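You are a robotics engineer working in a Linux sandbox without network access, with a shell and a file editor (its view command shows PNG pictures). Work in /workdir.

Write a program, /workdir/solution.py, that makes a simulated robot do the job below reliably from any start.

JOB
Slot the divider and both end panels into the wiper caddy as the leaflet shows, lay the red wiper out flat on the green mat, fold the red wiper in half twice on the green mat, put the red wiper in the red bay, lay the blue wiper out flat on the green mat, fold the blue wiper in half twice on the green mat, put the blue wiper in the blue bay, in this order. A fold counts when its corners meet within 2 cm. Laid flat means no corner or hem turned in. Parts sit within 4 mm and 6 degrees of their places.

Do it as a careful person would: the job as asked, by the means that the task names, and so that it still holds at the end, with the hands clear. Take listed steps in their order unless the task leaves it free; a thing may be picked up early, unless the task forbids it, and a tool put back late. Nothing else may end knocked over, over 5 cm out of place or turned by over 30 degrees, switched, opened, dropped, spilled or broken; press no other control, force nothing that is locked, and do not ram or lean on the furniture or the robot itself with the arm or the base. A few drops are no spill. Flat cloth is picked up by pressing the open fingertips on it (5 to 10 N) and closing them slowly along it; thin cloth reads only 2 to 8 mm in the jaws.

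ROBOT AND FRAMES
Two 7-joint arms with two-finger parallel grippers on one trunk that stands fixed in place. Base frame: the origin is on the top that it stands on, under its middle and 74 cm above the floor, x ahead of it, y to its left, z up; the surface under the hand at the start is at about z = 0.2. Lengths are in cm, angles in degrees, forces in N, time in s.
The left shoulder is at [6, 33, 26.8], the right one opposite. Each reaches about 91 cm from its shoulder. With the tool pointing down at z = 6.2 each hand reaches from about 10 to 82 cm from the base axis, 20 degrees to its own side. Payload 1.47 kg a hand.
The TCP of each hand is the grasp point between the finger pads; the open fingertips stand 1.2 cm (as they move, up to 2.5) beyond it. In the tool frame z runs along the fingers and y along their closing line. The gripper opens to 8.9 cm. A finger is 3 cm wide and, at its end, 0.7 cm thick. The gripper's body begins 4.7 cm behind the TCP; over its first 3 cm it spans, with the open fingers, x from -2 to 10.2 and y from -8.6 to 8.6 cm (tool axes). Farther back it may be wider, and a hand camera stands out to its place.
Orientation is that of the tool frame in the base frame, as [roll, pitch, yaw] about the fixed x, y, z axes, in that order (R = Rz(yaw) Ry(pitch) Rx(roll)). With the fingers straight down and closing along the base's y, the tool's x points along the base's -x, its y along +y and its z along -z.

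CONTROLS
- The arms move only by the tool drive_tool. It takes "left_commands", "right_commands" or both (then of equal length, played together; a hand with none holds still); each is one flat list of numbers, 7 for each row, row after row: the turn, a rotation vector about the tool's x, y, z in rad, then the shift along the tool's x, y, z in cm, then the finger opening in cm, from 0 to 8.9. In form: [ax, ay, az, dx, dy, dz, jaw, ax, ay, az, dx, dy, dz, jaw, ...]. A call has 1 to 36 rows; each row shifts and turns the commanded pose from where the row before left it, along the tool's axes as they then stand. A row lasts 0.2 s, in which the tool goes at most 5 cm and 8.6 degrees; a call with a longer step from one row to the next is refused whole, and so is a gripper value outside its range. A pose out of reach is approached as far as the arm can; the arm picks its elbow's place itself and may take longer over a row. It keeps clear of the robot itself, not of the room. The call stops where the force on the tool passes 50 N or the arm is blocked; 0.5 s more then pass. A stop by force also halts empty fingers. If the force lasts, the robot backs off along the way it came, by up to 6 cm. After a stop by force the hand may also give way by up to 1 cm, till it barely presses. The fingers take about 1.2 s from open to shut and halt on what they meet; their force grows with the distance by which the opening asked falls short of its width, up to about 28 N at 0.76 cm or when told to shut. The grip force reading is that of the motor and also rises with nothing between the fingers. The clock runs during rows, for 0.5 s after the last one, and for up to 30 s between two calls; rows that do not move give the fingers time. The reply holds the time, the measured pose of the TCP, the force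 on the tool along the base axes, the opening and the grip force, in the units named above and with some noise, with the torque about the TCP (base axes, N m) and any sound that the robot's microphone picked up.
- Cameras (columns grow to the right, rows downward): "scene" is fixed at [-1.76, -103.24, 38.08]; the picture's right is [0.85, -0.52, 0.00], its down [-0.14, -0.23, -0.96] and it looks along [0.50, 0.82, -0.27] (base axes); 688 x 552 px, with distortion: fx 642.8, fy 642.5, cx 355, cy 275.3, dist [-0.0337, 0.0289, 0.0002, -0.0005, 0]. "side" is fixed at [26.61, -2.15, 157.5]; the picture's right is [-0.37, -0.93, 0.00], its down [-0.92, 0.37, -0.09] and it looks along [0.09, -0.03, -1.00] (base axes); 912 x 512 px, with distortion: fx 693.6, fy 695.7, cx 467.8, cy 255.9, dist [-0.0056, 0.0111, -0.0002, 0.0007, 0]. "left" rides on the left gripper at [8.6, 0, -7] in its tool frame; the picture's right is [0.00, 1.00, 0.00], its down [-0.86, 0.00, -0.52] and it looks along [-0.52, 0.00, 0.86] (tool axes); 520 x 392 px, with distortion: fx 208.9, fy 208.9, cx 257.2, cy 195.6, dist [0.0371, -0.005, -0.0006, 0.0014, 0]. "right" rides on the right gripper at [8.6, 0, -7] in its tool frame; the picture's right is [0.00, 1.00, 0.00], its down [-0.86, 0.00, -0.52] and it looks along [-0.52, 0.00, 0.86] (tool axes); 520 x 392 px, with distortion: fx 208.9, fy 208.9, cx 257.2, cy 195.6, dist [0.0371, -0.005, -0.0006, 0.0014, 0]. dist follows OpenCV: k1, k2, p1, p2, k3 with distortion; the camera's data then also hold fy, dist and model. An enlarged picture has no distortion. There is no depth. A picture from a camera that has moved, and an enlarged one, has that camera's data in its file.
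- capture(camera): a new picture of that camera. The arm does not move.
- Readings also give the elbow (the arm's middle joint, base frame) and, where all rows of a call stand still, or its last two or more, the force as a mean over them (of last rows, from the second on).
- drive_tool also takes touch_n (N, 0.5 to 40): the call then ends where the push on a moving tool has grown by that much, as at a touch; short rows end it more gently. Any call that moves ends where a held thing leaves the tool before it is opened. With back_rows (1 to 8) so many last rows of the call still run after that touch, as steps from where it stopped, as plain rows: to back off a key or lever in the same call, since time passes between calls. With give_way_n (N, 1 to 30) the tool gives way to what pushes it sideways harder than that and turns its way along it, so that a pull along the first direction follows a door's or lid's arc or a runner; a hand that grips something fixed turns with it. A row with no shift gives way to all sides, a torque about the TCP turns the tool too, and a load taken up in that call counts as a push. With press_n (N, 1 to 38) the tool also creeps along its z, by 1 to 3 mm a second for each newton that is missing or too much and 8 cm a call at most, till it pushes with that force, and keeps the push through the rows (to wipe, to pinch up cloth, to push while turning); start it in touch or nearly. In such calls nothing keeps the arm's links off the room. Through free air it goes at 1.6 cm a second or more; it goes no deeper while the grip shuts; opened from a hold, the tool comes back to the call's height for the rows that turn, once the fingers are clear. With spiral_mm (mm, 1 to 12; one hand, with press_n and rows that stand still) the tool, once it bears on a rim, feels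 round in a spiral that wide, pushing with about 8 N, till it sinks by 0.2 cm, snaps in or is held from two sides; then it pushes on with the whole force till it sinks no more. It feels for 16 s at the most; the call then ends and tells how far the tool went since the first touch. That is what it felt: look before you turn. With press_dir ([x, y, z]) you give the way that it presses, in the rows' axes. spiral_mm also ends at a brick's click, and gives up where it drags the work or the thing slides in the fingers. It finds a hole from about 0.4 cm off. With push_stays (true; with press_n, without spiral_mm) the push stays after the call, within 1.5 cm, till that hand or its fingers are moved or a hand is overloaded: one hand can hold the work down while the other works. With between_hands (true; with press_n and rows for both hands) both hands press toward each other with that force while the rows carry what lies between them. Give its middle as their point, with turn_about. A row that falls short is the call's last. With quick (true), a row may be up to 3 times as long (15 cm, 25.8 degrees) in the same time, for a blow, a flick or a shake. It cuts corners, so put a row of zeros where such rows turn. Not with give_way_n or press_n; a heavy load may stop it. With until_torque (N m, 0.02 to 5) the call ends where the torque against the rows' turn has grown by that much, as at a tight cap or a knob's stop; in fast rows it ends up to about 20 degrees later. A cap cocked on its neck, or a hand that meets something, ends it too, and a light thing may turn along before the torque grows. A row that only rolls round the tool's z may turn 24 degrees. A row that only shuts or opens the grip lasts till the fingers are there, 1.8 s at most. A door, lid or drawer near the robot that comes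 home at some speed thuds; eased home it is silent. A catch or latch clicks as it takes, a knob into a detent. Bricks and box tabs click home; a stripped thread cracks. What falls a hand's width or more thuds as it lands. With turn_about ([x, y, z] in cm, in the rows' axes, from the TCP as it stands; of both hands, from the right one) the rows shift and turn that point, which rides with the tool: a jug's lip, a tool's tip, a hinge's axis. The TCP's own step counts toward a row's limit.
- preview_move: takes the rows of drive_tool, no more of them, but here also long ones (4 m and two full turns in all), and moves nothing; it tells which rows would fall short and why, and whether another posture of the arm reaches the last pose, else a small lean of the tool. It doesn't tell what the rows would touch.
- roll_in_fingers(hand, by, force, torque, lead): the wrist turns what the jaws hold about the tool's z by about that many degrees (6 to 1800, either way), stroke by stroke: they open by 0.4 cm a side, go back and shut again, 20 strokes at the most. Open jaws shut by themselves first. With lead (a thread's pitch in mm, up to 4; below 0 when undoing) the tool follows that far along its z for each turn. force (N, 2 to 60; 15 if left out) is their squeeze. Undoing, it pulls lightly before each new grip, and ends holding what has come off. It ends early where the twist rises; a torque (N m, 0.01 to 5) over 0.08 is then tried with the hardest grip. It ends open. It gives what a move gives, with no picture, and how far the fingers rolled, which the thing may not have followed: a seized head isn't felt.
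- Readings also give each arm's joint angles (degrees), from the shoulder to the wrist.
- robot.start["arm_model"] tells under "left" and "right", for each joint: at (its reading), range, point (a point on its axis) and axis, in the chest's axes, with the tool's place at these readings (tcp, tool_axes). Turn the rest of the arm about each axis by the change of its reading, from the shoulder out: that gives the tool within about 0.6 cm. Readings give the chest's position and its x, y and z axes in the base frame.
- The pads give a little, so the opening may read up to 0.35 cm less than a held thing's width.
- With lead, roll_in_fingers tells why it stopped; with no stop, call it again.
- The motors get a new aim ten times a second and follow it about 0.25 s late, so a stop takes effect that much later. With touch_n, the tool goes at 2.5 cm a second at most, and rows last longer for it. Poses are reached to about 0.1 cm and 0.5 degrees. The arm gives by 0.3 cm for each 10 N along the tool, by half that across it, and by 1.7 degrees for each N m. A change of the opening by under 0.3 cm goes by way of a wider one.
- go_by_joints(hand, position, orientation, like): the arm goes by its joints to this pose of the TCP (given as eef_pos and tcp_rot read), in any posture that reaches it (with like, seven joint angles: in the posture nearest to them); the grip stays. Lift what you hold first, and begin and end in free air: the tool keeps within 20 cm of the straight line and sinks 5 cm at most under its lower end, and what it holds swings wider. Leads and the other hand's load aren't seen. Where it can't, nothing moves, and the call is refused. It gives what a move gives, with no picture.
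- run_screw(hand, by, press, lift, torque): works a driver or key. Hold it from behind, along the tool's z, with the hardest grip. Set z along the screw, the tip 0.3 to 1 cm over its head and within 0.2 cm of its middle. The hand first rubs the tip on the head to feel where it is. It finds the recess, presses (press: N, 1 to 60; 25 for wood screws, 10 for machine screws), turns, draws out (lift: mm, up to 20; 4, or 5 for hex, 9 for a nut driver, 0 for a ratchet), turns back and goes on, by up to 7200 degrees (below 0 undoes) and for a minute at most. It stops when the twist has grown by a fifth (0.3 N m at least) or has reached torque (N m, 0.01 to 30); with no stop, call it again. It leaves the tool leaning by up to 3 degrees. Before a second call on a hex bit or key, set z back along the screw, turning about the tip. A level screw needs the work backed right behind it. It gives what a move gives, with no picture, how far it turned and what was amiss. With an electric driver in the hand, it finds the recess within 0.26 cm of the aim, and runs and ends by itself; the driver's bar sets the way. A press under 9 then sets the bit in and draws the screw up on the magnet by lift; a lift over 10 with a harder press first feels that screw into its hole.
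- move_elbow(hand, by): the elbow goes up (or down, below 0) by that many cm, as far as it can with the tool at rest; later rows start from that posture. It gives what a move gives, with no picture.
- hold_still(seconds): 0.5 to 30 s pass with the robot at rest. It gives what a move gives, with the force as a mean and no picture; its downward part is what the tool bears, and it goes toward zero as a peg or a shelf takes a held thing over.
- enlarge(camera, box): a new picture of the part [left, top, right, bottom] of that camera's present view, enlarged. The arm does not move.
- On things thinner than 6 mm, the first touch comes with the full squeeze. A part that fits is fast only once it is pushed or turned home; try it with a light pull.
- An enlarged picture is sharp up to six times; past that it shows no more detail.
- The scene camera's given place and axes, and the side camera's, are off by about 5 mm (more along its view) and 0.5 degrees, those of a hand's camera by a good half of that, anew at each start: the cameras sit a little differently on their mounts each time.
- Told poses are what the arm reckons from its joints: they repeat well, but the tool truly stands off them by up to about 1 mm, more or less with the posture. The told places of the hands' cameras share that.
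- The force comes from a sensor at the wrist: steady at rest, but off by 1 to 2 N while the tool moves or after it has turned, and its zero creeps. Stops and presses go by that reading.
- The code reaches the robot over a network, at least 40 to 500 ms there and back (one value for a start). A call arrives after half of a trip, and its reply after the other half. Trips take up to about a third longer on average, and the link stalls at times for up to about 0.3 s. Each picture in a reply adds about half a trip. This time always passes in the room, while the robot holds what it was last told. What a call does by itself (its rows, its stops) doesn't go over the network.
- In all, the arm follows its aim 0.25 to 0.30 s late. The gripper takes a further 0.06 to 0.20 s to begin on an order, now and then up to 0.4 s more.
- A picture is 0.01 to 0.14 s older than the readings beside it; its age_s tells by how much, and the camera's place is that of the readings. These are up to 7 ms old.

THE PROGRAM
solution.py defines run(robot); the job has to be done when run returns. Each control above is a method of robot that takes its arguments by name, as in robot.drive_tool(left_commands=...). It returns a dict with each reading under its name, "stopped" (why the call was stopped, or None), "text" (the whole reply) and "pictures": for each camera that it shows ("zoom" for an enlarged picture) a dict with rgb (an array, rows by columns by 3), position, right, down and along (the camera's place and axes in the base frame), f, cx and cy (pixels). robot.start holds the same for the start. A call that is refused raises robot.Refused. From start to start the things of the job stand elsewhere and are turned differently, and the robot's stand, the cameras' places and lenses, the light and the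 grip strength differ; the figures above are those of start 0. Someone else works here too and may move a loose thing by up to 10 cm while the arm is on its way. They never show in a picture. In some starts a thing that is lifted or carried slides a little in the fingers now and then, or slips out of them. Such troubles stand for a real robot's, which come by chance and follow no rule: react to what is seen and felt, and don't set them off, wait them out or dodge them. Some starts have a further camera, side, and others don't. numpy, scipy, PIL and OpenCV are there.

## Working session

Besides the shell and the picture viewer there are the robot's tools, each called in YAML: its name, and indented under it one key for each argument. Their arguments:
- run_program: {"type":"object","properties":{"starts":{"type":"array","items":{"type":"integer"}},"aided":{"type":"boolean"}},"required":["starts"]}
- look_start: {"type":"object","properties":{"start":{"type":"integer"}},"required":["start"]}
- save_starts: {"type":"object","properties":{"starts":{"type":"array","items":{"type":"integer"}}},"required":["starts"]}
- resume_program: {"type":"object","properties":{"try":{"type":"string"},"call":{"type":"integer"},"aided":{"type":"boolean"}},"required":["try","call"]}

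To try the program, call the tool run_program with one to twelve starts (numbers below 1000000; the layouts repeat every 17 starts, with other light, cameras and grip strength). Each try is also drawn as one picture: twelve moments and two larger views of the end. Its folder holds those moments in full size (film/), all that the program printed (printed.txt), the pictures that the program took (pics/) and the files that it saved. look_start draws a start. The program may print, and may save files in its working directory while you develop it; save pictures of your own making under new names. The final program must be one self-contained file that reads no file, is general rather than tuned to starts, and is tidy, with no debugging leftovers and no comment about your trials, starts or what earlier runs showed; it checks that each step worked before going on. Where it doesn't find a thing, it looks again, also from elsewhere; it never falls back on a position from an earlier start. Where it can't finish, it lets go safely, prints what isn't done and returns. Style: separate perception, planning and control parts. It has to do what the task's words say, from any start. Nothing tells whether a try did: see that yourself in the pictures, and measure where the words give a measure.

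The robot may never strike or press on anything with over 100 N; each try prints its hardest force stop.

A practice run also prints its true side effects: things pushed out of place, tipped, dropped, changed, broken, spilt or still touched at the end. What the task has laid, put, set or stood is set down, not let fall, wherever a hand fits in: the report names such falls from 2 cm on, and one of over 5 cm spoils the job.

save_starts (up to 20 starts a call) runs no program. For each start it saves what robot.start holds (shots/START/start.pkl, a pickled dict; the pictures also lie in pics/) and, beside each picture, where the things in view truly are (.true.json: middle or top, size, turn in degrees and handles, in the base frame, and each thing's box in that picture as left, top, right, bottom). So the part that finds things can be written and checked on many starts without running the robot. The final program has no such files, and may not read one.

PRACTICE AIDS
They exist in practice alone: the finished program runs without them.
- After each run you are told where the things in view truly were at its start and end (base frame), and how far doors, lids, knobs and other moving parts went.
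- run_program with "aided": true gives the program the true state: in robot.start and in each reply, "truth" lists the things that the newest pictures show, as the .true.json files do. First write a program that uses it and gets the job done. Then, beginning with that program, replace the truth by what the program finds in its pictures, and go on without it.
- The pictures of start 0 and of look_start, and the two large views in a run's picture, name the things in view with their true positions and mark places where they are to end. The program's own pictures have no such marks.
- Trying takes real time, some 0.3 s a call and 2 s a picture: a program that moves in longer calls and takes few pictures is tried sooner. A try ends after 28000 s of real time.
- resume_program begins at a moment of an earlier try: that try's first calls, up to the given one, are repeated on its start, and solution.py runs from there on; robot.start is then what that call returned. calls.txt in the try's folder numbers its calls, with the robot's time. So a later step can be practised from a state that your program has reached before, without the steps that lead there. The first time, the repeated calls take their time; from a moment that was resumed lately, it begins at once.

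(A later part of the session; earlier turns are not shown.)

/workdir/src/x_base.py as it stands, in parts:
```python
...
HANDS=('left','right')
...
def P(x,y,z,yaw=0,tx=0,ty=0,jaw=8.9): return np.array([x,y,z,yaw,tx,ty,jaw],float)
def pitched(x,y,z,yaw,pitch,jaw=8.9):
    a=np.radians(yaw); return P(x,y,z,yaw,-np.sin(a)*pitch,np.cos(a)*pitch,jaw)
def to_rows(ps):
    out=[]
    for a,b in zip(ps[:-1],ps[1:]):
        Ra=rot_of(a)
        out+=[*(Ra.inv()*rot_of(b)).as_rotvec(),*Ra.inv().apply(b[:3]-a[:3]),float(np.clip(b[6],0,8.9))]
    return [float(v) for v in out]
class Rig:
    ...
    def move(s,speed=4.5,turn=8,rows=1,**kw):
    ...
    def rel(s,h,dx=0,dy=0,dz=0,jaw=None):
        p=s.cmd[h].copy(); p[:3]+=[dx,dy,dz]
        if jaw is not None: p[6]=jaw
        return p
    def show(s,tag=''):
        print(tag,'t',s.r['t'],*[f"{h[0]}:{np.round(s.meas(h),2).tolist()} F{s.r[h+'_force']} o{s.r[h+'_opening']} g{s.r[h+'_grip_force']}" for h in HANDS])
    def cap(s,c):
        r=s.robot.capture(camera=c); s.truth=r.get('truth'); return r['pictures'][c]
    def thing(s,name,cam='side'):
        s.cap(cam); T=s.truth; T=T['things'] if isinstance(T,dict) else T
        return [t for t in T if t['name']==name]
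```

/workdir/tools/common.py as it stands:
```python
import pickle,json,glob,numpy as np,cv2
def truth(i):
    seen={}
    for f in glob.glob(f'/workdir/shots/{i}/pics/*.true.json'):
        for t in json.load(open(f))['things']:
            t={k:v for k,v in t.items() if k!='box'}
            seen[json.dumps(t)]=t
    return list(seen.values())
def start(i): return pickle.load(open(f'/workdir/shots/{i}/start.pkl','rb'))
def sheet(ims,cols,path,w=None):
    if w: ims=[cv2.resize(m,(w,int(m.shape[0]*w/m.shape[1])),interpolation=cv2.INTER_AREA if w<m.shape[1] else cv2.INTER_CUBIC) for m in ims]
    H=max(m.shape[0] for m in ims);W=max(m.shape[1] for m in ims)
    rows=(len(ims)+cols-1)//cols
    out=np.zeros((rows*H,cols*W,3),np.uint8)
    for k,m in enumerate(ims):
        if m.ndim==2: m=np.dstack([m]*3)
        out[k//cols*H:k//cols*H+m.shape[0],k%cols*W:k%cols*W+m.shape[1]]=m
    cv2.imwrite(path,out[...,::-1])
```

```bash
cd /workdir; cat $(ls -d runs/* | tail -1)/printed.txt | cut -c1-700 | sed 's/ r:\[.*//'
```

```text
<class 'list'>
right [ 26. -31.   8. -90.   0.   0.   2.] {'stopped': None, 'text': 'every row is in reach', 'every row is in reach': ''}
right [ 22. -31.   8. -90.   0.   0.   2.] {'stopped': None, 'text': 'every row is in reach', 'every row is in reach': ''}
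right [ 19. -31.   8. -90.   0.   0.   2.] {'stopped': None, 'text': "right hand would fall short: row 2, 3 (row 2: the arm would meet the robot's body; short by 2.8 cm and 0.0 degrees; no clear posture reaches the last pose from here; it does with the tool turned by [0.0, 30.0, 0.0] degrees about the base axes)", 'right hand would fall short': "row 2, 3 (row 2: the arm would meet the robot's body; short by 2.8 cm and 0.0 degrees; no clear posture reaches the last pose from here; it does with the tool turned by [0.0, 30.0, 0.0] degrees about the base axes)"}
right [ 17. -31.   8. -90.   0.   0.   2.] {'stopped': None, 'text': "right hand would fall short: row 2, 3 (row 2: the arm would meet the robot's body; short by 4.8 cm and 0.0 degrees; no clear posture reaches the last pose from here)", 'right hand would fall short': "row 2, 3 (row 2: the arm would meet the robot's body; short by 4.8 cm and 0.0 degrees; no clear posture reaches the last pose from here)"}
left [ 18.7 -31.    8.   90.    0.    0.    2. ] {'stopped': None, 'text': 'left hand would fall short: row 2, 3 (row 2: the arm would meet the other arm; short by 4.1 cm and 0.0 degrees; no clear posture reaches the last pose from here)', 'left hand would fall short': 'row 2, 3 (row 2: the arm would meet the other arm; short by 4.1 cm and 0.0 degrees; no clear posture reaches the last pose from here)'}
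left [30.  60.   2.   0.   0.   0.   8.9] {'stopped': None, 'text': 'every row is in reach', 'every row is in reach': ''}
left [ 50.  -30.    2.    0.    0.    0.    8.9] {'stopped': None, 'text': 'left hand would fall short: row 1, 2 (row 1: the arm would meet the other arm; short by 18.6 cm and 0.0 degrees; no clear posture reaches the last pose from here)', 'left hand would fall short': 'row 1, 2 (row 1: the arm would meet the other arm; short by 18.6 cm and 0.0 degrees; no clear posture reaches the last pose from here)'}
left [ 41.  -15.   26.    0.    0.    0.    8.9] {'stopped': None, 'text': 'left hand would fall short: row 1 (row 1: the arm would meet the other arm; short by 2.5 cm and 0.0 degrees; no clear posture reaches the last pose from here; it does with the tool turned by [-15.0, 0.0, 0.0] degrees about the base axes)', 'left hand would fall short': 'row 1 (row 1: the arm would meet the other arm; short by 2.5 cm and 0.0 degrees; no clear posture reaches the last pose from here; it does with the tool turned by [-15.0, 0.0, 0.0] degrees about the base axes)'}
 t 2.5 l:[40.08, 7.98, 4.02, 0.1, 0.1, 0.1] F[0.2, 0.0, 0.0] o8.88 g0.1
   ! 6.8 ["stopped in row 11 (left hand): the force on the tool changed by as much as was asked; the commanded pose now lies on the row's line, as far along as the tool got"]
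touch 8.9 t 6.8 l:[40.1, 7.97, 1.41, 0.1, 0.0, 0.0] F[-0.2, 0.0, 1.1] o8.88 g0.1
  still t 8.0 l:[40.1, 7.97, 1.41, 0.0, 0.0, 0.0] F[0.1, 0.0, 0.4] o8.88 g0.3
  -.3 t 9.2 l:[40.09, 7.96, 1.4, 0.0, 0.0, 0.0] F[-3.0, 1.5, 7.7] o8.91 g0.2
  still t 10.4 l:[40.09, 7.96, 1.4, 0.0, 0.0, 0.0] F[-3.1, 1.6, 7.9] o8.91 g0.3
  up t 11.2 l:[39.87, 8.08, 3.98, 0.0, 0.0, 0.0] F[0.2, 0.1, 0.3] o8.88 g0.1
   ! 16.1 ["stopped in row 8 (left hand): the force on the tool changed by as much as was asked; the commanded pose now lies on the row's line, as far along as the tool got"]
touch 6 t 16.1 l:[39.96, 7.94, 2.29, 0.0, 0.0, 0.0] F[0.1, 0.4, 0.6] o6.05 g0.1
  still t 17.3 l:[39.95, 7.95, 2.29, 0.0, 0.0, 0.0] F[-0.2, -0.1, 0.5] o6.05 g0.1
  -.3 t 19.1 l:[39.95, 7.92, 2.27, 0.0, 0.1, 0.0] F[-3.1, 1.7, 7.8] o6.08 g2.7
  still t 20.3 l:[39.95, 7.92, 2.27, 0.0, 0.1, 0.0] F[-3.0, 1.8, 7.8] o6.08 g2.4
  up t 21.1 l:[39.97, 8.11, 3.93, 0.0, 0.1, 0.0] F[0.1, 0.0, -0.1] o5.99 g0.1
   ! 24.9 ["stopped in row 7 (left hand): the force on the tool changed by as much as was asked; the commanded pose now lies on the row's line, as far along as the tool got"]
touch 4 t 24.9 l:[39.96, 8.03, 2.62, 0.0, 0.1, 0.0] F[-0.2, 0.0, 0.8] o3.97 g0.0
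  still t 26.1 l:[39.96, 8.03, 2.62, 0.0, 0.1, 0.0] F[-0.4, -0.3, 0.4] o3.97 g0.0
  -.3 t 27.2 l:[39.96, 8.0, 2.61, 0.0, 0.1, 0.0] F[-2.8, 1.5, 7.2] o4.0 g1.3
  still t 28.4 l:[39.96, 8.0, 2.61, 0.0, 0.1, 0.0] F[-2.7, 1.6, 6.9] o4.0 g0.3
  up t 29.2 l:[40.01, 7.99, 3.97, 0.0, 0.1, 0.0] F[0.0, -0.2, 0.2] o3.97 g0.0
   ! 32.6 ["stopped in row 6 (left hand): the force on the tool changed by as much as was asked; the commanded pose now lies on the row's line, as far along as the tool got"]
touch 2 t 32.6 l:[39.95, 8.02, 2.71, 0.0, 0.1, 0.0] F[-0.4, 0.5, 0.9] o1.97 g0.1
  still t 33.8 l:[39.96, 8.01, 2.71, 0.0, 0.1, 0.0] F[-0.2, 0.4, 0.5] o1.97 g0.0
  -.3 t 35.0 l:[39.96, 7.99, 2.7, 0.0, 0.1, 0.0] F[-2.8, 1.8, 7.7] o2.0 g0.7
  still t 36.2 l:[39.97, 7.99, 2.7, 0.0, 0.1, 0.0] F[-2.6, 1.8, 7.4] o2.0 g0.5
  up t 37.0 l:[40.01, 8.03, 3.97, 0.0, 0.1, 0.0] F[0.0, -0.2, 0.4] o1.97 g0.0
   ! 40.9 ["stopped in row 7 (left hand): the force on the tool changed by as much as was asked; the commanded pose now lies on the row's line, as far along as the tool got"]
touch 0 t 40.9 l:[40.06, 8.02, 2.65, -0.1, -0.1, 0.1] F[-0.8, 0.4, 0.7] o0.0 g22.3
  still t 42.1 l:[40.08, 8.01, 2.65, -0.1, -0.2, 0.1] F[-0.3, 0.0, 0.6] o0.0 g22.5
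  -.3 t 43.3 l:[40.07, 8.01, 2.64, -0.1, -0.1, 0.1] F[-3.2, 2.0, 7.7] o0.0 g22.6
  still t 44.5 l:[40.07, 8.01, 2.64, -0.1, -0.1, 0.1] F[-3.2, 2.0, 7.6] o0.0 g21.6
  up t 45.2 l:[39.98, 7.96, 3.97, -0.1, -0.2, 0.1] F[0.1, -0.2, -0.4] o0.0 g22.0
```

```bash
cd /workdir; cat >> src/x_base.py <<'E'
import builtins
_log=open('log.txt','w')
def print(*a,**k): builtins.print(*a,**k,file=_log,flush=True)
E
cat > exp/e2.py <<'E'
import re
def run(robot):
    g=Rig(robot)
    def pv(h,*ps):
        r=robot.preview_move(**{h+'_commands':to_rows([g.cmd[h]]+list(ps))}); t=r['text']
        m=re.search(r'row \d+: (.*?); short by ([\d.]+) cm and ([\d.]+)',t)
        return 'ok' if 'every row' in t else (m.group(1)[-8:]+m.group(2)+'/'+m.group(3) if m else t)
    g.move(left=P(30,55,30,60,jaw=2),right=P(35,-33,25,-90,jaw=2))
    for y0 in (-31,-36):
      for yaw in (-90,-270):
        for off,tilt in ((0,0),(0,20),(0,35),(0,50),(4,0),(4,20),(4,35),(6.5,0),(6.5,20),(6.5,35),(0,-20),(0,-35),(0,-50),(-4,-20),(-4,-35),(-6.5,0),(-6.5,-20),(-6.5,-35)):
            y=y0+off
            print('R',y0,yaw,off,tilt,pv('right',P(35,-33,25,yaw*.5,jaw=2),P(35,y,16,yaw,-tilt,jaw=2),P(18.7,y,14,yaw,-tilt,jaw=2),P(18.7,y,7,yaw,-tilt,jaw=2)))
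    g.move(right=P(30,-60,30,-90,jaw=2)); g.move(right=P(10,-70,30,-120,jaw=2)); g.move(left=P(35,10,25,60,jaw=2))
    for y0 in (-31,-36):
      for yaw in (90,):
        for off,tilt in ((0,0),(0,20),(0,35),(4,0),(4,20),(4,35),(6.5,0),(6.5,20),(6.5,35)):
            y=y0+off
            print('L',y0,yaw,off,tilt,pv('left',P(35,-10,25,yaw,jaw=2),P(35,y,16,yaw,-tilt,jaw=2),P(18.7,y,14,yaw,-tilt,jaw=2),P(18.7,y,7,yaw,-tilt,jaw=2)))
    for j in (8.9,2.5,0):
        g.move(left=P(35,10,25,0,jaw=j),rows=7); g.cap('scene'); robot.enlarge(camera='scene',box=[180,40,400,220])
E
cat src/x_base.py exp/e2.py > solution.py
```

```text
(no output)
```

run_program:
  starts: [4]
  aided: true

```text
start 4: the program ran to its end; ended at 34 s after 104 calls; force stops 0; side effects: none; picture: runs/004_start4/film.png
truly, at the start (base frame, cm): caddy end panel middle [33.7, 2.2, 4.5], turned -95.0 degrees; caddy divider middle [26.9, -6.1, 2.7], turned -80.0 degrees; caddy end panel middle [41.9, -5.1, 4.5], turned -85.0 degrees; red wiper middle [25.4, 42.4, 2.4], its own corners [[29.9, 32.9, 0.1], [28.5, 42.2, 0.1], [25.5, 51.0, 0.1], [27.3, 38.0, 2.9]], 16% lying open; green mat top [42.3, -9.0, 0.2], turned 90.0 degrees; red bay top [27.6, -31.0, 0.6], turned 90.0 degrees; blue wiper middle [49.2, 39.0, 1.7], its own corners [[57.4, 37.2, 0.1], [50.4, 41.9, 0.1], [40.3, 47.1, 0.1], [49.8, 33.3, 3.4]], 21% lying open; blue bay top [45.4, -31.0, 0.6], turned 90.0 degrees; wiper caddy leaflet middle [56.9, 1.8, 13.5], turned -94.0 degrees; wiper caddy middle [36.5, -31.0, 3.0], turned -90.0 degrees
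truly, at the end (base frame, cm): caddy end panel middle [33.7, 2.2, 4.5], turned -95.0 degrees; caddy divider middle [26.9, -6.1, 2.7], turned -80.0 degrees; caddy end panel middle [41.9, -5.1, 4.5], turned -85.0 degrees; red wiper middle [25.4, 42.4, 2.4], its own corners [[29.9, 32.9, 0.1], [28.5, 42.2, 0.1], [25.5, 51.0, 0.1], [27.3, 38.0, 2.9]], 16% lying open; green mat top [42.3, -9.0, 0.2], turned 90.0 degrees; red bay top [27.6, -31.0, 0.6], turned 90.0 degrees; blue wiper middle [49.2, 39.0, 1.7], its own corners [[57.4, 37.2, 0.1], [50.4, 41.9, 0.1], [40.3, 47.1, 0.1], [49.8, 33.3, 3.4]], 21% lying open; blue bay top [45.4, -31.0, 0.6], turned 90.0 degrees; wiper caddy leaflet middle [56.9, 1.8, 13.5], turned -94.0 degrees; blue hose plug middle [23.2, -54.1, 0.8], turned 0.0 degrees; blue hose plug middle [31.2, -54.1, 0.8], turned 0.0 degrees; yellow hose plug middle [35.2, -60.6, 0.8], turned 0.0 degrees; red hose plug middle [27.2, -48.6, 0.8], turned 0.0 degrees
```

```bash
cd /workdir; D=$(ls -d runs/* | tail -1); ls $D $D/pics; cat $D/log.txt | cut -c1-200 | paste - - - 
```

```text
runs/004_start4:
calls.txt
film
film.png
log.txt
pics
printed.txt
solution.py

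runs/004_start4/pics:
000_left.json
000_left.png
000_right.json
000_right.png
000_scene.json
000_scene.png
000_side.json
000_side.png
101_scene.json
101_scene.png
102_zoom.json
102_zoom.png
104_scene.json
104_scene.png
105_zoom.json
105_zoom.png
107_scene.json
107_scene.png
108_zoom.json
108_zoom.png
R -31 -90 0 0 t's body0.4/0.0	R -31 -90 0 20 ok	R -31 -90 0 35 ok
R -31 -90 0 50 ok	R -31 -90 4 0 houlder)3.0/0.0	R -31 -90 4 20 ok
R -31 -90 4 35 ok	R -31 -90 6.5 0 houlder)1.2/0.0	R -31 -90 6.5 20 ok
R -31 -90 6.5 35 ok	R -31 -90 0 -20 t's body0.4/0.0	R -31 -90 0 -35 t's body7.0/0.0
R -31 -90 0 -50 t's body0.8/0.0	R -31 -90 -4 -20 t's body5.8/0.0	R -31 -90 -4 -35 ok
R -31 -90 -6.5 0 houlder)3.6/0.0	R -31 -90 -6.5 -20 ok	R -31 -90 -6.5 -35 ok
R -31 -270 0 0 t's body6.9/0.0	R -31 -270 0 20 ok	R -31 -270 0 35 ok
R -31 -270 0 50 ok	R -31 -270 4 0 houlder)3.0/0.0	R -31 -270 4 20 ok
R -31 -270 4 35 ok	R -31 -270 6.5 0 houlder)1.2/0.0	R -31 -270 6.5 20 ok
R -31 -270 6.5 35 ok	R -31 -270 0 -20 t's body6.4/0.0	R -31 -270 0 -35 t's body7.0/0.0
R -31 -270 0 -50 t's body0.8/0.0	R -31 -270 -4 -20 t's body5.8/0.0	R -31 -270 -4 -35 ok
R -31 -270 -6.5 0 houlder)3.6/0.0	R -31 -270 -6.5 -20 ok	R -31 -270 -6.5 -35 ok
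R -36 -90 0 0 t's body6.1/0.0	R -36 -90 0 20 t's body6.4/0.0	R -36 -90 0 35 t's body7.0/0.0
R -36 -90 0 50 t's body0.8/0.0	R -36 -90 4 0 t's body0.5/0.0	R -36 -90 4 20 t's body6.0/0.0
R -36 -90 4 35 ok	R -36 -90 6.5 0 houlder)4.0/0.0	R -36 -90 6.5 20 ok
R -36 -90 6.5 35 ok	R -36 -90 0 -20 ok	R -36 -90 0 -35 ok
R -36 -90 0 -50 ok	R -36 -90 -4 -20 ok	R -36 -90 -4 -35 ok
R -36 -90 -6.5 0 ok	R -36 -90 -6.5 -20 ok	R -36 -90 -6.5 -35 ok
R -36 -270 0 0 t's body6.8/0.0	R -36 -270 0 20 t's body6.4/0.0	R -36 -270 0 35 t's body7.0/0.0
R -36 -270 0 50 t's body0.9/0.0	R -36 -270 4 0 t's body6.9/0.0	R -36 -270 4 20 t's body6.0/0.0
R -36 -270 4 35 ok	R -36 -270 6.5 0 houlder)4.0/0.0	R -36 -270 6.5 20 ok
R -36 -270 6.5 35 ok	R -36 -270 0 -20 ok	R -36 -270 0 -35 ok
R -36 -270 0 -50 ok	R -36 -270 -4 -20 ok	R -36 -270 -4 -35 ok
R -36 -270 -6.5 0 ok	R -36 -270 -6.5 -20 ok	R -36 -270 -6.5 -35 ok
L -31 90 0 0 t's body5.7/0.0	L -31 90 0 20 ok	L -31 90 0 35 ok
L -31 90 4 0 ok	L -31 90 4 20 ok	L -31 90 4 35 ok
L -31 90 6.5 0 ok	L -31 90 6.5 20 ok	L -31 90 6.5 35 ok
L -36 90 0 0 tretched4.7/0.0	L -36 90 0 20 ther arm0.5/0.0	L -36 90 0 35 ther arm0.5/0.0
L -36 90 4 0 ther arm0.5/0.0	L -36 90 4 20 t's body5.8/0.0	L -36 90 4 35 ok
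L -36 90 6.5 0 ther arm5.0/0.0	L -36 90 6.5 20 ok	L -36 90 6.5 35 ok
```

```bash
cd /workdir; python3 -c "
import sys; sys.path.insert(0,'tools')
from common import *
L=lambda n:cv2.imread('runs/004_start4/pics/'+n+'.png')[...,::-1]
sheet([L('102_zoom'),L('105_zoom'),L('108_zoom')],3,'v/a.png',w=560)
"
```

```text
(no output)
```

View /workdir/v/a.png

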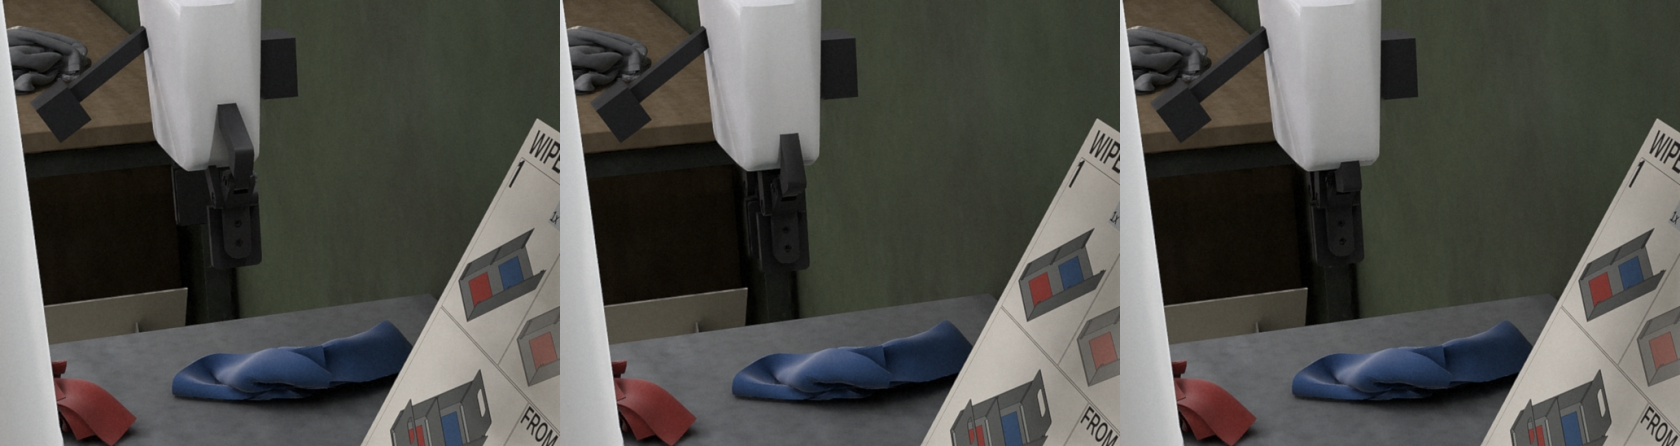

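```bash
cd /workdir; cat > exp/e3.py <<'E'
def run(robot):
    g=Rig(robot); T=robot.start['truth']
    cad=[t for t in T if t['name']=='wiper caddy'][0]['centre']
    div=[t for t in T if t['name']=='caddy divider']; ends=sorted([t for t in T if t['name']=='caddy end panel'],key=lambda t:-t['centre'][0])
    h='right'
    g.move(left=P(30,45,35,60))
    for yaw in (-30,-90,-180,-270):
        g.move(right=pitched(cad[0],cad[1],22,yaw,15),rows=3); g.move(right=g.rel(h),rows=1); g.cap(h); robot.enlarge(camera=h,box=[110,30,410,256])
    for t,dx,pyaw in ((div[0],0,-90),(ends[0],17.8,-270),(ends[1],-17.8,-90)):
        c=t['centre']; H=t['size'][2]; top=t['foot_top_z'][1]
        az=np.degrees(np.arctan2(c[1]+33,c[0]-6))
        yaw=az-180+(t['yaw']-az+180+90)%180-90
        gz=top-(0.3 if H<6 else 2.0)
        g.move(right=P(c[0],c[1],22,yaw,jaw=3)); g.move(right=P(c[0],c[1],top+12,yaw,jaw=3),rows=3); g.cap(h)
        g.move(right=P(c[0],c[1],top+4,yaw,jaw=3),rows=3); g.cap(h)
        g.move(right=P(c[0],c[1],gz,yaw,jaw=3),speed=2);
        g.move(right=g.rel(h,jaw=0)); g.show('grip')
        g.move(right=g.rel(h,dz=10),speed=3); g.show('lift'); g.cap(h); print(g.thing(t['name']))
        z=gz-t['foot_top_z'][0]+0.6
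        g.move(right=[P(cad[0]+dx,cad[1],z+10,pyaw,jaw=0),P(cad[0]+dx,cad[1],z+6,pyaw,jaw=0)],speed=3); g.move(right=g.rel(h)); g.cap(h); robot.enlarge(camera=h,box=[170,0,350,135]); print(g.thing(t['name']))
        g.move(right=g.rel(h,dz=-7),speed=.4,touch_n=8); g.show('down, want %.2f'%z)
        g.move(right=g.rel(h,jaw=2.5)); g.move(right=g.rel(h,dz=12)); print(g.thing(t['name']))
    g.move(right=P(35,-45,30,-60)); g.cap('scene')
E
cat src/x_base.py exp/e3.py > solution.py
```

```text
(no output)
```

run_program:
  starts: [0]
  aided: true

```text
start 0: the program ran to its end; ended at 87 s after 76 calls; force stops 0; side effects: none; picture: runs/005_start0/film.png
truly, at the start (base frame, cm): caddy end panel middle [24.2, -4.3, 4.5], turned -141.0 degrees; caddy divider middle [24.1, -22.2, 2.7], turned 8.0 degrees; caddy end panel middle [41.3, -18.9, 4.5], turned -111.0 degrees; red wiper middle [25.8, 26.7, 1.8], its own corners [[33.6, 17.7, 0.1], [29.2, 27.1, 0.1], [24.3, 36.8, 0.1], [23.5, 18.6, 0.6]], 24% lying open; green mat top [47.3, -19.0, 0.2], turned 90.0 degrees; red bay top [32.6, -41.0, 0.6], turned 90.0 degrees; blue wiper middle [53.6, 26.9, 1.7], its own corners [[60.3, 21.1, 0.1], [55.9, 27.6, 0.1], [44.2, 37.1, 0.1], [54.5, 22.0, 2.5]], 24% lying open; blue bay top [50.4, -41.0, 0.6], turned 90.0 degrees; wiper caddy leaflet middle [61.0, -8.4, 13.5], turned -91.0 degrees; wiper caddy middle [41.5, -41.0, 3.0], turned -90.0 degrees
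truly, at the end (base frame, cm): caddy end panel middle [23.7, -40.9, 4.9], turned -90.0 degrees; caddy divider middle [41.5, -41.0, 3.1], turned 90.0 degrees; caddy end panel middle [59.3, -41.0, 4.9], turned 90.0 degrees; red wiper middle [25.8, 26.7, 1.8], its own corners [[33.6, 17.7, 0.1], [29.2, 27.1, 0.1], [24.3, 36.8, 0.1], [23.5, 18.6, 0.6]], 24% lying open; green mat top [47.3, -19.0, 0.2], turned 90.0 degrees; red bay top [32.6, -41.0, 0.6], turned 90.0 degrees; blue wiper middle [53.6, 26.9, 1.7], its own corners [[60.3, 21.1, 0.1], [55.9, 27.6, 0.1], [44.2, 37.1, 0.1], [54.5, 22.0, 2.5]], 24% lying open; blue bay top [50.4, -41.0, 0.6], turned 90.0 degrees; wiper caddy middle [41.5, -41.0, 3.0], turned -90.0 degrees; red hose plug middle [32.2, -58.6, 0.8], turned 0.0 degrees; red hose plug middle [24.2, -58.6, 0.8], turned 0.0 degrees; blue hose plug middle [36.2, -64.1, 0.8], turned 0.0 degrees; blue hose plug middle [28.2, -64.1, 0.8], turned 0.0 degrees; yellow hose plug middle [40.2, -70.6, 0.8], turned 0.0 degrees
```

```bash
cd /workdir; D=$(ls -d runs/* | tail -1); ls $D/pics | grep png | tr '\n' ' '; cat $D/log.txt | sed 's/ l:.* r:/ r:/; s/.size.: [^]]*]//g; s/.box.: [^]]*]//g' | cut -c1-300; tail -1 $D/calls.txt 
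```

```text
000_left.png 000_right.png 000_scene.png 000_side.png 005_right.png 006_zoom.png 009_right.png 010_zoom.png 014_right.png 015_zoom.png 019_right.png 020_zoom.png 023_right.png 026_right.png 030_right.png 031_side.png 035_right.png 036_zoom.png 037_side.png 042_side.png 046_right.png 048_right.png 053_right.png 054_side.png 058_right.png 059_zoom.png 060_side.png 065_side.png 069_right.png 071_right.png 076_right.png 077_side.png 081_right.png 082_zoom.png 083_side.png 088_side.png 090_scene.png grip t 27.3 r:[24.1, -22.17, 4.9, -172.3, -0.01, 0.1] F[-0.3, 0.2, 0.2] o0.19 g24.3
lift t 28.7 r:[24.09, -22.18, 14.89, -172.3, -0.01, 0.1] F[0.2, -0.5, -1.6] o0.19 g24.7
[{'name': 'caddy divider', 'centre': [24.1, -22.2, 12.7], , 'yaw': 8.0, 'tilt': 0, 'foot_top_z': [10.2, 15.2]}]
[{'name': 'caddy divider', 'centre': [41.5, -41.0, 9.2], , 'yaw': 90.0, 'tilt': 0, 'foot_top_z': [6.6, 11.7]}]
   ! 37.4 ["stopped in row 18 (right hand): the force on the tool changed by as much as was asked; the commanded pose now lies on the row's line, as far along as the tool got"]
down, want 5.30 t 37.4 r:[41.48, -41.0, 5.31, -90.2, 0.1, 0.1] F[-1.1, 0.3, 1.6] o0.19 g24.7
[{'name': 'caddy divider', 'centre': [41.5, -41.0, 3.1], , 'yaw': 90.0, 'tilt': 0, 'foot_top_z': [0.6, 5.6]}]
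grip t 48.6 r:[41.31, -18.88, 6.65, -111.0, -0.22, -0.02] F[0.7, 0.1, 0.1] o0.19 g25.1
lift t 50.0 r:[41.23, -18.83, 16.76, -111.0, -0.22, -0.02] F[0.1, -0.2, -2.1] o0.19 g24.0
[{'name': 'caddy end panel', 'centre': [24.2, -4.3, 4.5], , 'yaw': -141.0, 'tilt': 0, 'foot_top_z': [0.2, 8.7]}, {'name': 'caddy end panel', 'centre': [41.2, -18.9, 14.5], , 'yaw': -111.0, 'tilt': 0, 'foot_top_z': [10.3, 18.8]}]
[{'name': 'caddy end panel', 'centre': [24.2, -4.3, 4.5], , 'yaw': -141.0, 'tilt': 0, 'foot_top_z': [0.2, 8.7]}, {'name': 'caddy end panel', 'centre': [59.2, -41.0, 10.9], , 'yaw': 90.0, 'tilt': 0, 'foot_top_z': [6.6, 15.3]}]
   ! 60.4 ["stopped in row 18 (right hand): the force on the tool changed by as much as was asked; the commanded pose now lies on the row's line, as far along as the tool got"]
down, want 7.10 t 60.4 r:[59.3, -41.0, 7.07, -269.8, 0.0, -0.1] F[-0.6, -0.1, -1.5] o0.19 g24.0
[{'name': 'caddy end panel', 'centre': [24.2, -4.3, 4.5], , 'yaw': -141.0, 'tilt': 0, 'foot_top_z': [0.2, 8.7]}, {'name': 'caddy end panel', 'centre': [59.3, -41.0, 4.9], , 'yaw': 90.0, 'tilt': 0, 'foot_top_z': [0.6, 9.1]}]
grip t 72.3 r:[24.27, -4.2, 6.55, -141.3, -0.06, 0.08] F[0.1, -0.6, 0.1] o0.19 g24.3
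lift t 73.8 r:[24.3, -4.13, 16.58, -141.3, -0.13, 0.16] F[-0.1, 0.1, -1.8] o0.19 g24.5
[{'name': 'caddy end panel', 'centre': [24.3, -4.2, 14.5], , 'yaw': -141.0, 'tilt': 0, 'foot_top_z': [10.2, 18.7]}, {'name': 'caddy end panel', 'centre': [59.3, -41.0, 4.9], , 'yaw': 90.0, 'tilt': 0, 'foot_top_z': [0.6, 9.1]}]
[{'name': 'caddy end panel', 'centre': [23.7, -40.9, 10.9], , 'yaw': -90.0, 'tilt': 0, 'foot_top_z': [6.7, 15.2]}, {'name': 'caddy end panel', 'centre': [59.3, -41.0, 4.9], , 'yaw': 90.0, 'tilt': 0, 'foot_top_z': [0.6, 9.1]}]
   ! 83.0 ["stopped in row 18 (right hand): the force on the tool changed by as much as was asked; the commanded pose now lies on the row's line, as far along as the tool got"]
down, want 7.10 t 83.0 r:[23.69, -40.8, 6.96, -90.2, 0.0, 0.1] F[0.2, -0.4, -1.7] o0.19 g24.1
[{'name': 'caddy end panel', 'centre': [23.7, -40.9, 4.9], , 'yaw': -90.0, 'tilt': 0, 'foot_top_z': [0.6, 9.1]}, {'name': 'caddy end panel', 'centre': [59.3, -41.0, 4.9], , 'yaw': 90.0, 'tilt': 0, 'foot_top_z': [0.6, 9.1]}]
76 87.0 s capture
```

```bash
cd /workdir; cat >> src/x_base.py <<'E'
def project(pic,X):
    d=np.atleast_2d(X)-pic['position']; z=d@pic['along']
    return np.stack([pic['cx']+pic['f']*(d@pic['right'])/z,pic['cy']+pic['f']*(d@pic['down'])/z],-1)
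_cams={}
def zoom(g,cam,X,half):
    if cam not in _cams or cam in HANDS: _cams[cam]=g.robot.start['pictures'].get(cam) if cam not in HANDS and cam in g.robot.start['pictures'] else g.cap(cam)
    p=_cams[cam]; u,v=project(p,np.array(X,float))[0]; r=half*p['f']/np.linalg.norm(np.array(X)-p['position']); H,W=p['rgb'].shape[:2]
    r=g.robot.enlarge(camera=cam,box=[int(max(0,u-r)),int(max(0,v-r*.8)),int(min(W,u+r)),int(min(H,v+r*.8))]); g.truth=r.get('truth'); return r['pictures']['zoom']
def cloth(g,name='red wiper',cam='side'):
    t=g.thing(name,cam)
    if not t: print('  not seen'); return None
    C=np.array(t[0]['own_corners']); print('  ',name,C.tolist(),'open',t[0]['lies_open'],'top',t[0]['top_z'],'sides',np.round(np.linalg.norm(C-np.roll(C,-1,0),axis=1),1).tolist()); return C
def pinch(g,poses,w=4,press=.25,n=6):
    g.move(**{h:P(*p[:2],4.5,p[2],jaw=w) for h,p in poses.items()},speed=3)
    for h in poses: g.move(**{h:g.rel(h,dz=-3)},touch_n=3,speed=.5)
    g.show('touched')
    g.move(**{h:g.rel(h,dz=-press) for h in poses}); g.show('pressed')
    g.move(**{h:g.rel(h,jaw=0) for h in poses},rows=n); g.move(**{h:g.rel(h) for h in poses},rows=2); g.show('shut')
E
cat > exp/e4.py <<'E'
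def run(robot):
    g=Rig(robot); C=cloth(g)
    g.move(left=P(32,19.5,15,45,jaw=4))
    pinch(g,{'left':(32.2,19.2,45)})
    g.cap('left'); zoom(g,'scene',[32,19,2],10)
    g.move(left=g.rel('left',dz=6),speed=2); g.show('lift');g.cap('left'); zoom(g,'scene',[32,19,6],10); cloth(g)
    g.move(left=g.rel('left',dz=40),speed=3); g.move(left=P(38,0,48,90,jaw=0),speed=2); g.show('up'); cloth(g,cam='scene'); zoom(g,'scene',[38,0,28],30)
    g.move(left=P(38,0,48,180,jaw=0)); cloth(g,cam='scene'); zoom(g,'scene',[38,0,28],30)
    g.move(left=P(36,-22,42,90,jaw=0),speed=2)
    g.move(left=[P(36,-20,34,90,jaw=0),P(36,15,5,90,jaw=0),P(36,20,3.5,90,jaw=0)],speed=2); cloth(g); zoom(g,'scene',[36,0,2],25)
    g.move(left=g.rel('left',jaw=5)); g.move(left=g.rel('left',dz=10)); g.move(left=pitched(36,5,25,90,20)); cloth(g,cam='left')
E
cat src/x_base.py exp/e4.py > solution.py
```

```text
(no output)
```

resume_program:
  try: "runs/005_start0"
  call: 76
  aided: true

```text
start 0: the program ran to its end; ended at 130 s after 28 calls; force stops 0; side effects: none; picture: runs/006_start0/film.png
truly, at the start (base frame, cm): caddy end panel middle [24.2, -4.3, 4.5], turned -141.0 degrees; caddy divider middle [24.1, -22.2, 2.7], turned 8.0 degrees; caddy end panel middle [41.3, -18.9, 4.5], turned -111.0 degrees; red wiper middle [25.8, 26.7, 1.8], its own corners [[33.6, 17.7, 0.1], [29.2, 27.1, 0.1], [24.3, 36.8, 0.1], [23.5, 18.6, 0.6]], 24% lying open; green mat top [47.3, -19.0, 0.2], turned 90.0 degrees; red bay top [32.6, -41.0, 0.6], turned 90.0 degrees; blue wiper middle [53.6, 26.9, 1.7], its own corners [[60.3, 21.1, 0.1], [55.9, 27.6, 0.1], [44.2, 37.1, 0.1], [54.5, 22.0, 2.5]], 24% lying open; blue bay top [50.4, -41.0, 0.6], turned 90.0 degrees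; wiper caddy leaflet middle [61.0, -8.4, 13.5], turned -91.0 degrees; wiper caddy middle [41.5, -41.0, 3.0], turned -90.0 degrees
truly, at the end (base frame, cm): caddy end panel middle [23.7, -40.9, 4.9], turned -90.0 degrees; caddy divider middle [41.5, -41.0, 3.1], turned 90.0 degrees; caddy end panel middle [59.3, -41.0, 4.9], turned 90.0 degrees; red wiper middle [33.3, 6.2, 1.0], its own corners [[37.0, 22.9, 0.1], [40.3, 3.9, 0.3], [24.4, -10.3, 0.3], [45.6, 0.3, 0.3]], 52% lying open; green mat top [47.3, -19.0, 0.2], turned 90.0 degrees; red bay top [32.6, -41.0, 0.6], turned 90.0 degrees; blue wiper middle [53.6, 26.9, 1.7], its own corners [[60.3, 21.1, 0.1], [55.9, 27.6, 0.1], [44.2, 37.1, 0.1], [54.5, 22.0, 2.5]], 24% lying open; blue bay top [50.4, -41.0, 0.6], turned 90.0 degrees; wiper caddy middle [41.5, -41.0, 3.0], turned -90.0 degrees; red hose plug middle [32.2, -58.6, 0.8], turned 0.0 degrees; wiper caddy leaflet middle [61.8, -8.5, 13.5], turned -88.0 degrees; red hose plug middle [24.2, -58.6, 0.8], turned 0.0 degrees; blue hose plug middle [36.2, -64.1, 0.8], turned 0.0 degrees; blue hose plug middle [28.2, -64.1, 0.8], turned 0.0 degrees; yellow hose plug middle [40.2, -70.6, 0.8], turned 0.0 degrees
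```

```bash
cd /workdir; cat > tools/last.sh <<'E'
D=$(ls -d /workdir/runs/* | tail -1); echo $D; ls $D/pics | grep png | tr '\n' ' '; echo; cat $D/log.txt | grep -v 'changed by as much' | cut -c1-${1:-260}; tail -1 $D/calls.txt; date
E
cat > tools/sh.py <<'E'
import sys,glob,os; sys.path.insert(0,'/workdir/tools')
from common import *
# usage: sh.py run cols width pattern...
run=sorted(glob.glob('/workdir/runs/*'))[-1] if sys.argv[1]=='-' else glob.glob('/workdir/runs/'+sys.argv[1]+'*')[0]
fs=[]
for p in sys.argv[4:]: fs+=sorted(glob.glob(f'{run}/pics/{p}.png')+glob.glob(f'{run}/{p}.png')+glob.glob(f'{run}/{p}.jpg'))
ims=[]
for f in fs:
    m=cv2.imread(f)[...,::-1].copy(); w=int(sys.argv[3]); m=cv2.resize(m,(w,int(m.shape[0]*w/m.shape[1])),interpolation=cv2.INTER_AREA if w<m.shape[1] else cv2.INTER_CUBIC)
    cv2.putText(m,os.path.basename(f)[:-4],(3,14),0,.5,(255,255,0),1); ims.append(m)
sheet(ims,int(sys.argv[2]),'/workdir/v/a.png')
E
bash tools/last.sh
```

```text
/workdir/runs/006_start0
091_scene.png 092_side.png 101_left.png 102_zoom.png 104_left.png 105_zoom.png 106_side.png 110_scene.png 111_zoom.png 113_scene.png 114_zoom.png 118_side.png 119_zoom.png 123_left.png 
   red wiper [[33.6, 17.7, 0.1], [29.2, 27.1, 0.1], [24.3, 36.8, 0.1], [23.5, 18.6, 0.6]] open 0.24 top 4.9 sides [10.4, 10.9, 18.2, 10.2]
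touched t 93.3 l:[32.27, 19.26, 2.79, 45.0, 0.07, 0.07] F[0.6, 0.3, 2.2] o4.0 g0.1 r:[34.97, -44.99, 30.0, -60.0, 0.14, -0.04] F[0.2, 0.2, -0.2] o8.88 g0.0
pressed t 94.1 l:[32.31, 19.24, 2.74, 45.0, 0.21, 0.07] F[-0.9, 0.4, 7.8] o4.05 g1.5 r:[34.97, -44.99, 30.0, -60.0, 0.19, -0.12] F[0.0, 0.2, -0.3] o8.88 g0.1
shut t 102.9 l:[32.31, 19.21, 2.84, 44.8, -0.28, -0.42] F[0.5, -0.7, 7.0] o0.76 g4.7 r:[34.97, -44.99, 30.01, -60.0, 0.19, -0.12] F[0.0, 0.3, -0.2] o8.88 g0.0
lift t 105.0 l:[32.14, 19.24, 8.47, 44.8, -0.07, -0.07] F[0.0, 0.5, 0.2] o0.24 g28.1 r:[34.97, -44.98, 30.0, -60.0, 0.14, -0.04] F[0.1, -0.2, -0.1] o8.88 g0.1
   red wiper [[31.7, 18.6, 4.8], [30.9, 26.0, 0.2], [25.0, 36.1, 0.1], [21.9, 17.1, 0.8]] open 0.27 top 7.6 sides [8.7, 11.7, 19.3, 10.7]
up t 112.4 l:[37.88, 0.05, 48.05, 90.0, -0.2, -0.0] F[0.4, 0.7, 0.7] o0.24 g28.0 r:[34.97, -44.99, 30.01, -60.0, 0.19, -0.12] F[0.1, -0.1, -0.2] o8.88 g0.1
   red wiper [[38.0, -0.4, 44.4], [42.2, 0.5, 25.9], [30.7, 0.8, 11.8], [38.6, -4.6, 21.9]] open 0.12 top 46.8 sides [19.0, 18.2, 13.9, 22.9]
   red wiper [[38.1, 0.1, 44.2], [37.3, 3.5, 24.7], [39.9, -5.9, 11.6], [42.5, -0.7, 21.9]] open 0.11 top 46.8 sides [19.8, 16.3, 11.8, 22.7]
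   ! 118.2 ['left hand out of reach, approached as far as the arm can: row 9 (row 9: the arm is stretched; short by 0.5 cm and 2.0 degrees)']
   red wiper [[36.2, 19.1, 0.0], [40.3, 3.8, 0.3], [24.4, -10.3, 0.3], [45.5, -0.2, 0.3]] open 0.49 top 3.5 sides [15.8, 21.3, 23.4, 21.4]
   red wiper [[37.0, 22.9, 0.1], [40.3, 3.9, 0.3], [24.4, -10.3, 0.3], [45.6, 0.3, 0.3]] open 0.52 top 3.3 sides [19.3, 21.3, 23.7, 24.2]
104 129.8 s capture
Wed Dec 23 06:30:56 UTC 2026
```

```bash
cd /workdir; python3 tools/sh.py - 3 560 '1??_left' '1??_zoom'; tail -28 runs/006*/calls.txt | tr '\n' ';'
```

```text
77 87.1 s capture;78 90.1 s drive_tool;79 91.6 s drive_tool;80 93.3 s drive_tool;81 94.1 s drive_tool;82 101.9 s drive_tool;83 102.9 s drive_tool;84 103.0 s capture;85 103.0 s enlarge;86 105.0 s drive_tool;87 105.1 s capture;88 105.2 s enlarge;89 105.3 s capture;90 108.9 s drive_tool;91 112.4 s drive_tool;92 112.5 s capture;93 112.6 s enlarge;94 115.6 s drive_tool;95 115.7 s capture;96 115.8 s enlarge;97 118.2 s drive_tool;98 125.2 s drive_tool;99 125.2 s capture;100 125.4 s enlarge;101 127.0 s drive_tool;102 128.2 s drive_tool;103 129.8 s drive_tool;104 129.8 s capture;
```

View /workdir/v/a.png

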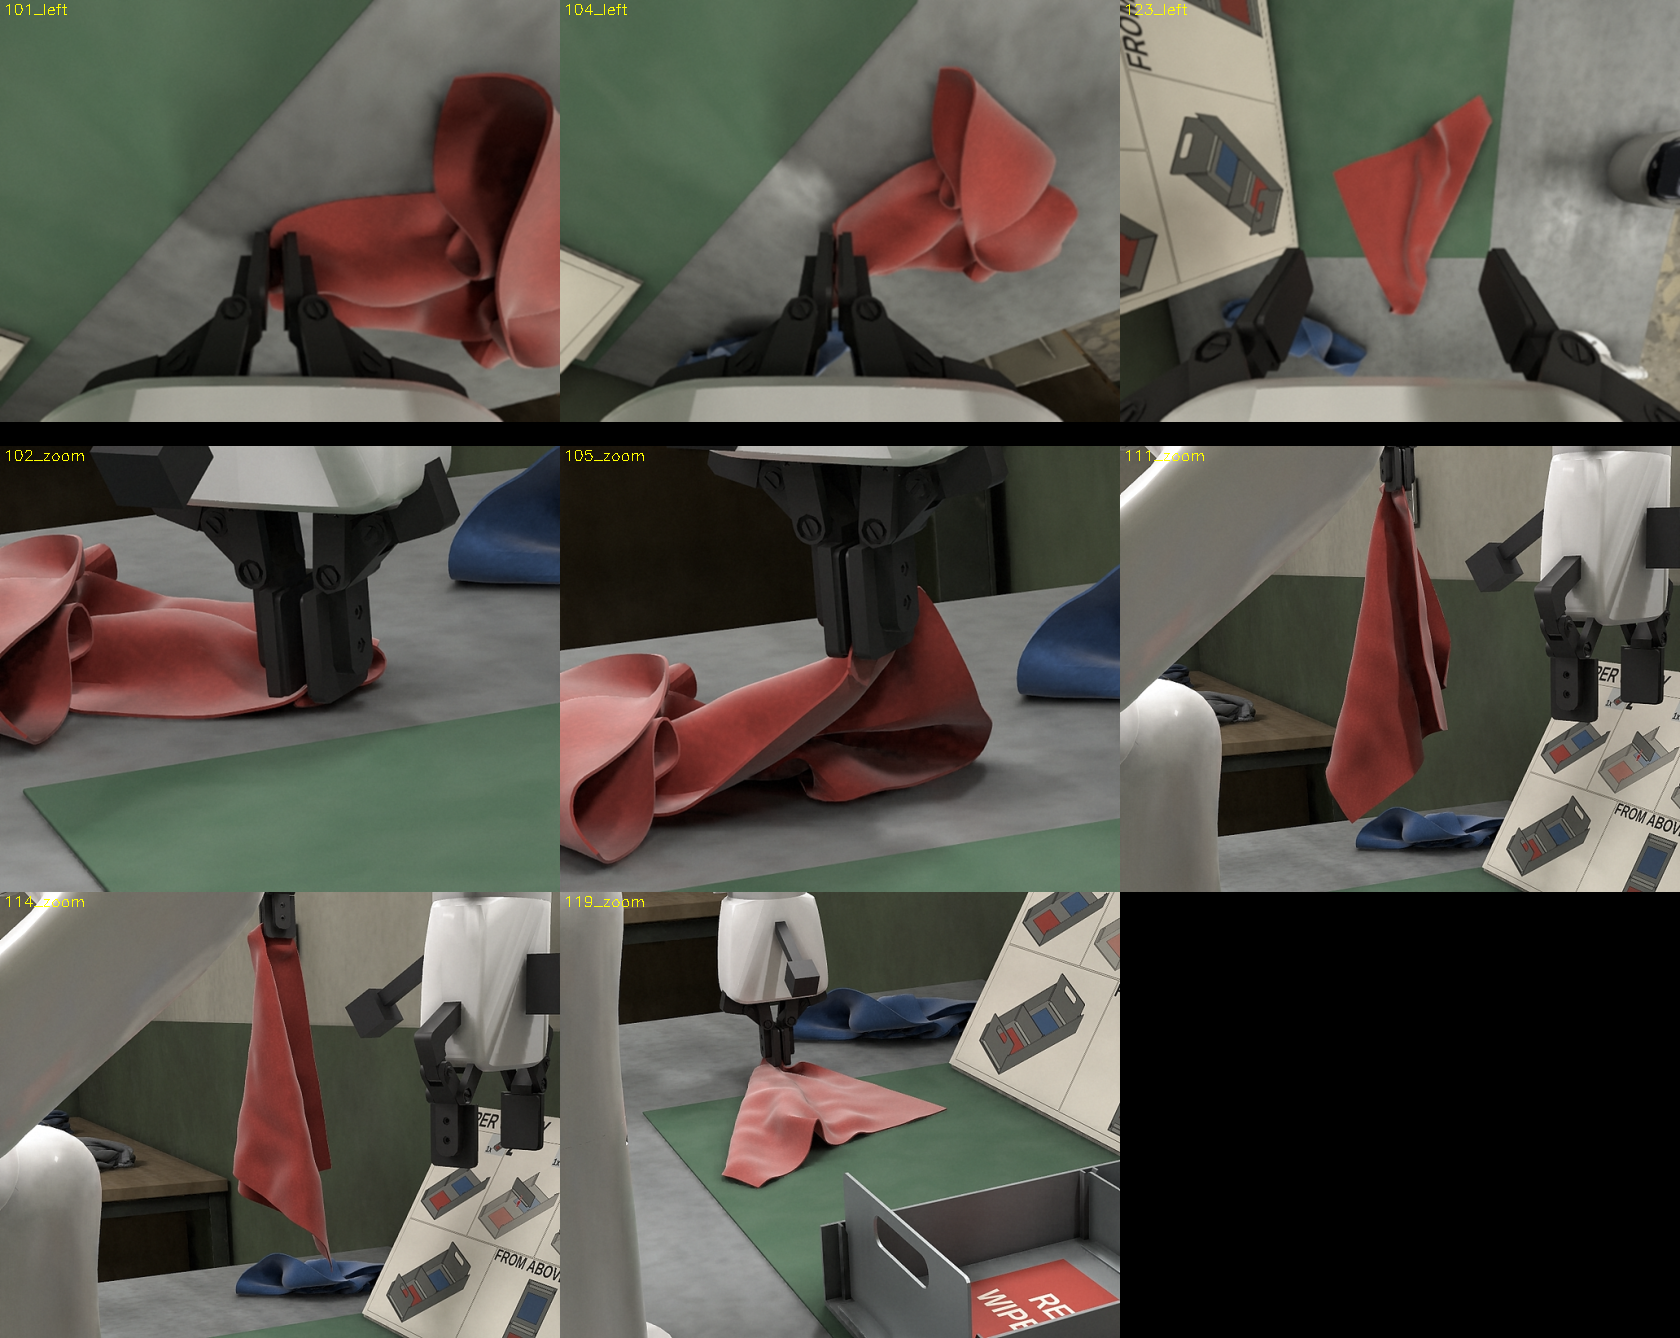

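```bash
cd /workdir; cat > exp/e5.py <<'E'
def run(robot):
    g=Rig(robot); D=[]
    def rec(h,box=None,tag=''):
        r=robot.capture(camera=h) if box is None else robot.enlarge(camera=h,box=box)
        p=r['pictures'][h if box is None else 'zoom']
        D.append(dict(tag=tag,hand=h,pic=p,pos=g.r[h+'_eef_pos'],rot=g.r[h+'_tcp_rot'],truth=r['truth'])); return r['truth']
    g.move(left=pitched(36,28,36,20,20),right=pitched(36,-28,36,-20,20)); g.move(left=g.rel('left'))
    T=rec('left',tag='scan')+rec('right',tag='scan')
    cad=[t for t in T if t['name']=='wiper caddy'][0]['centre']; cx,cy=cad[:2]
    g.move(right=pitched(cx+2,cy,22,-25,20),left=pitched(cx-2,cy+62,30,45,20)); g.move(left=g.rel('left')); rec('right',[110,40,410,266],'caddy'); rec('left',tag='heaps')
    g.move(right=pitched(cx,cy,22,-115,20)); g.move(right=g.rel('right')); rec('right',[110,40,410,266],'caddy')
    g.move(right=pitched(cx-4,cy,24,-205,15)); g.move(right=g.rel('right')); rec('right',[110,40,410,266],'caddy')
    g.move(right=pitched(cx-6,cy+22,30,-90,20)); g.move(right=g.rel('right')); rec('right',tag='panels'); rec('right',[80,0,440,271],'panels')
    g.move(right=pitched(cx-10,cy+32,30,-10,20)); g.move(right=g.rel('right')); rec('right',tag='panels'); rec('right',[80,0,440,271],'panels')
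    pickle.dump(D,open('data.pkl','wb'))
E
cat src/x_base.py exp/e5.py > solution.py
```

```text
(no output)
```

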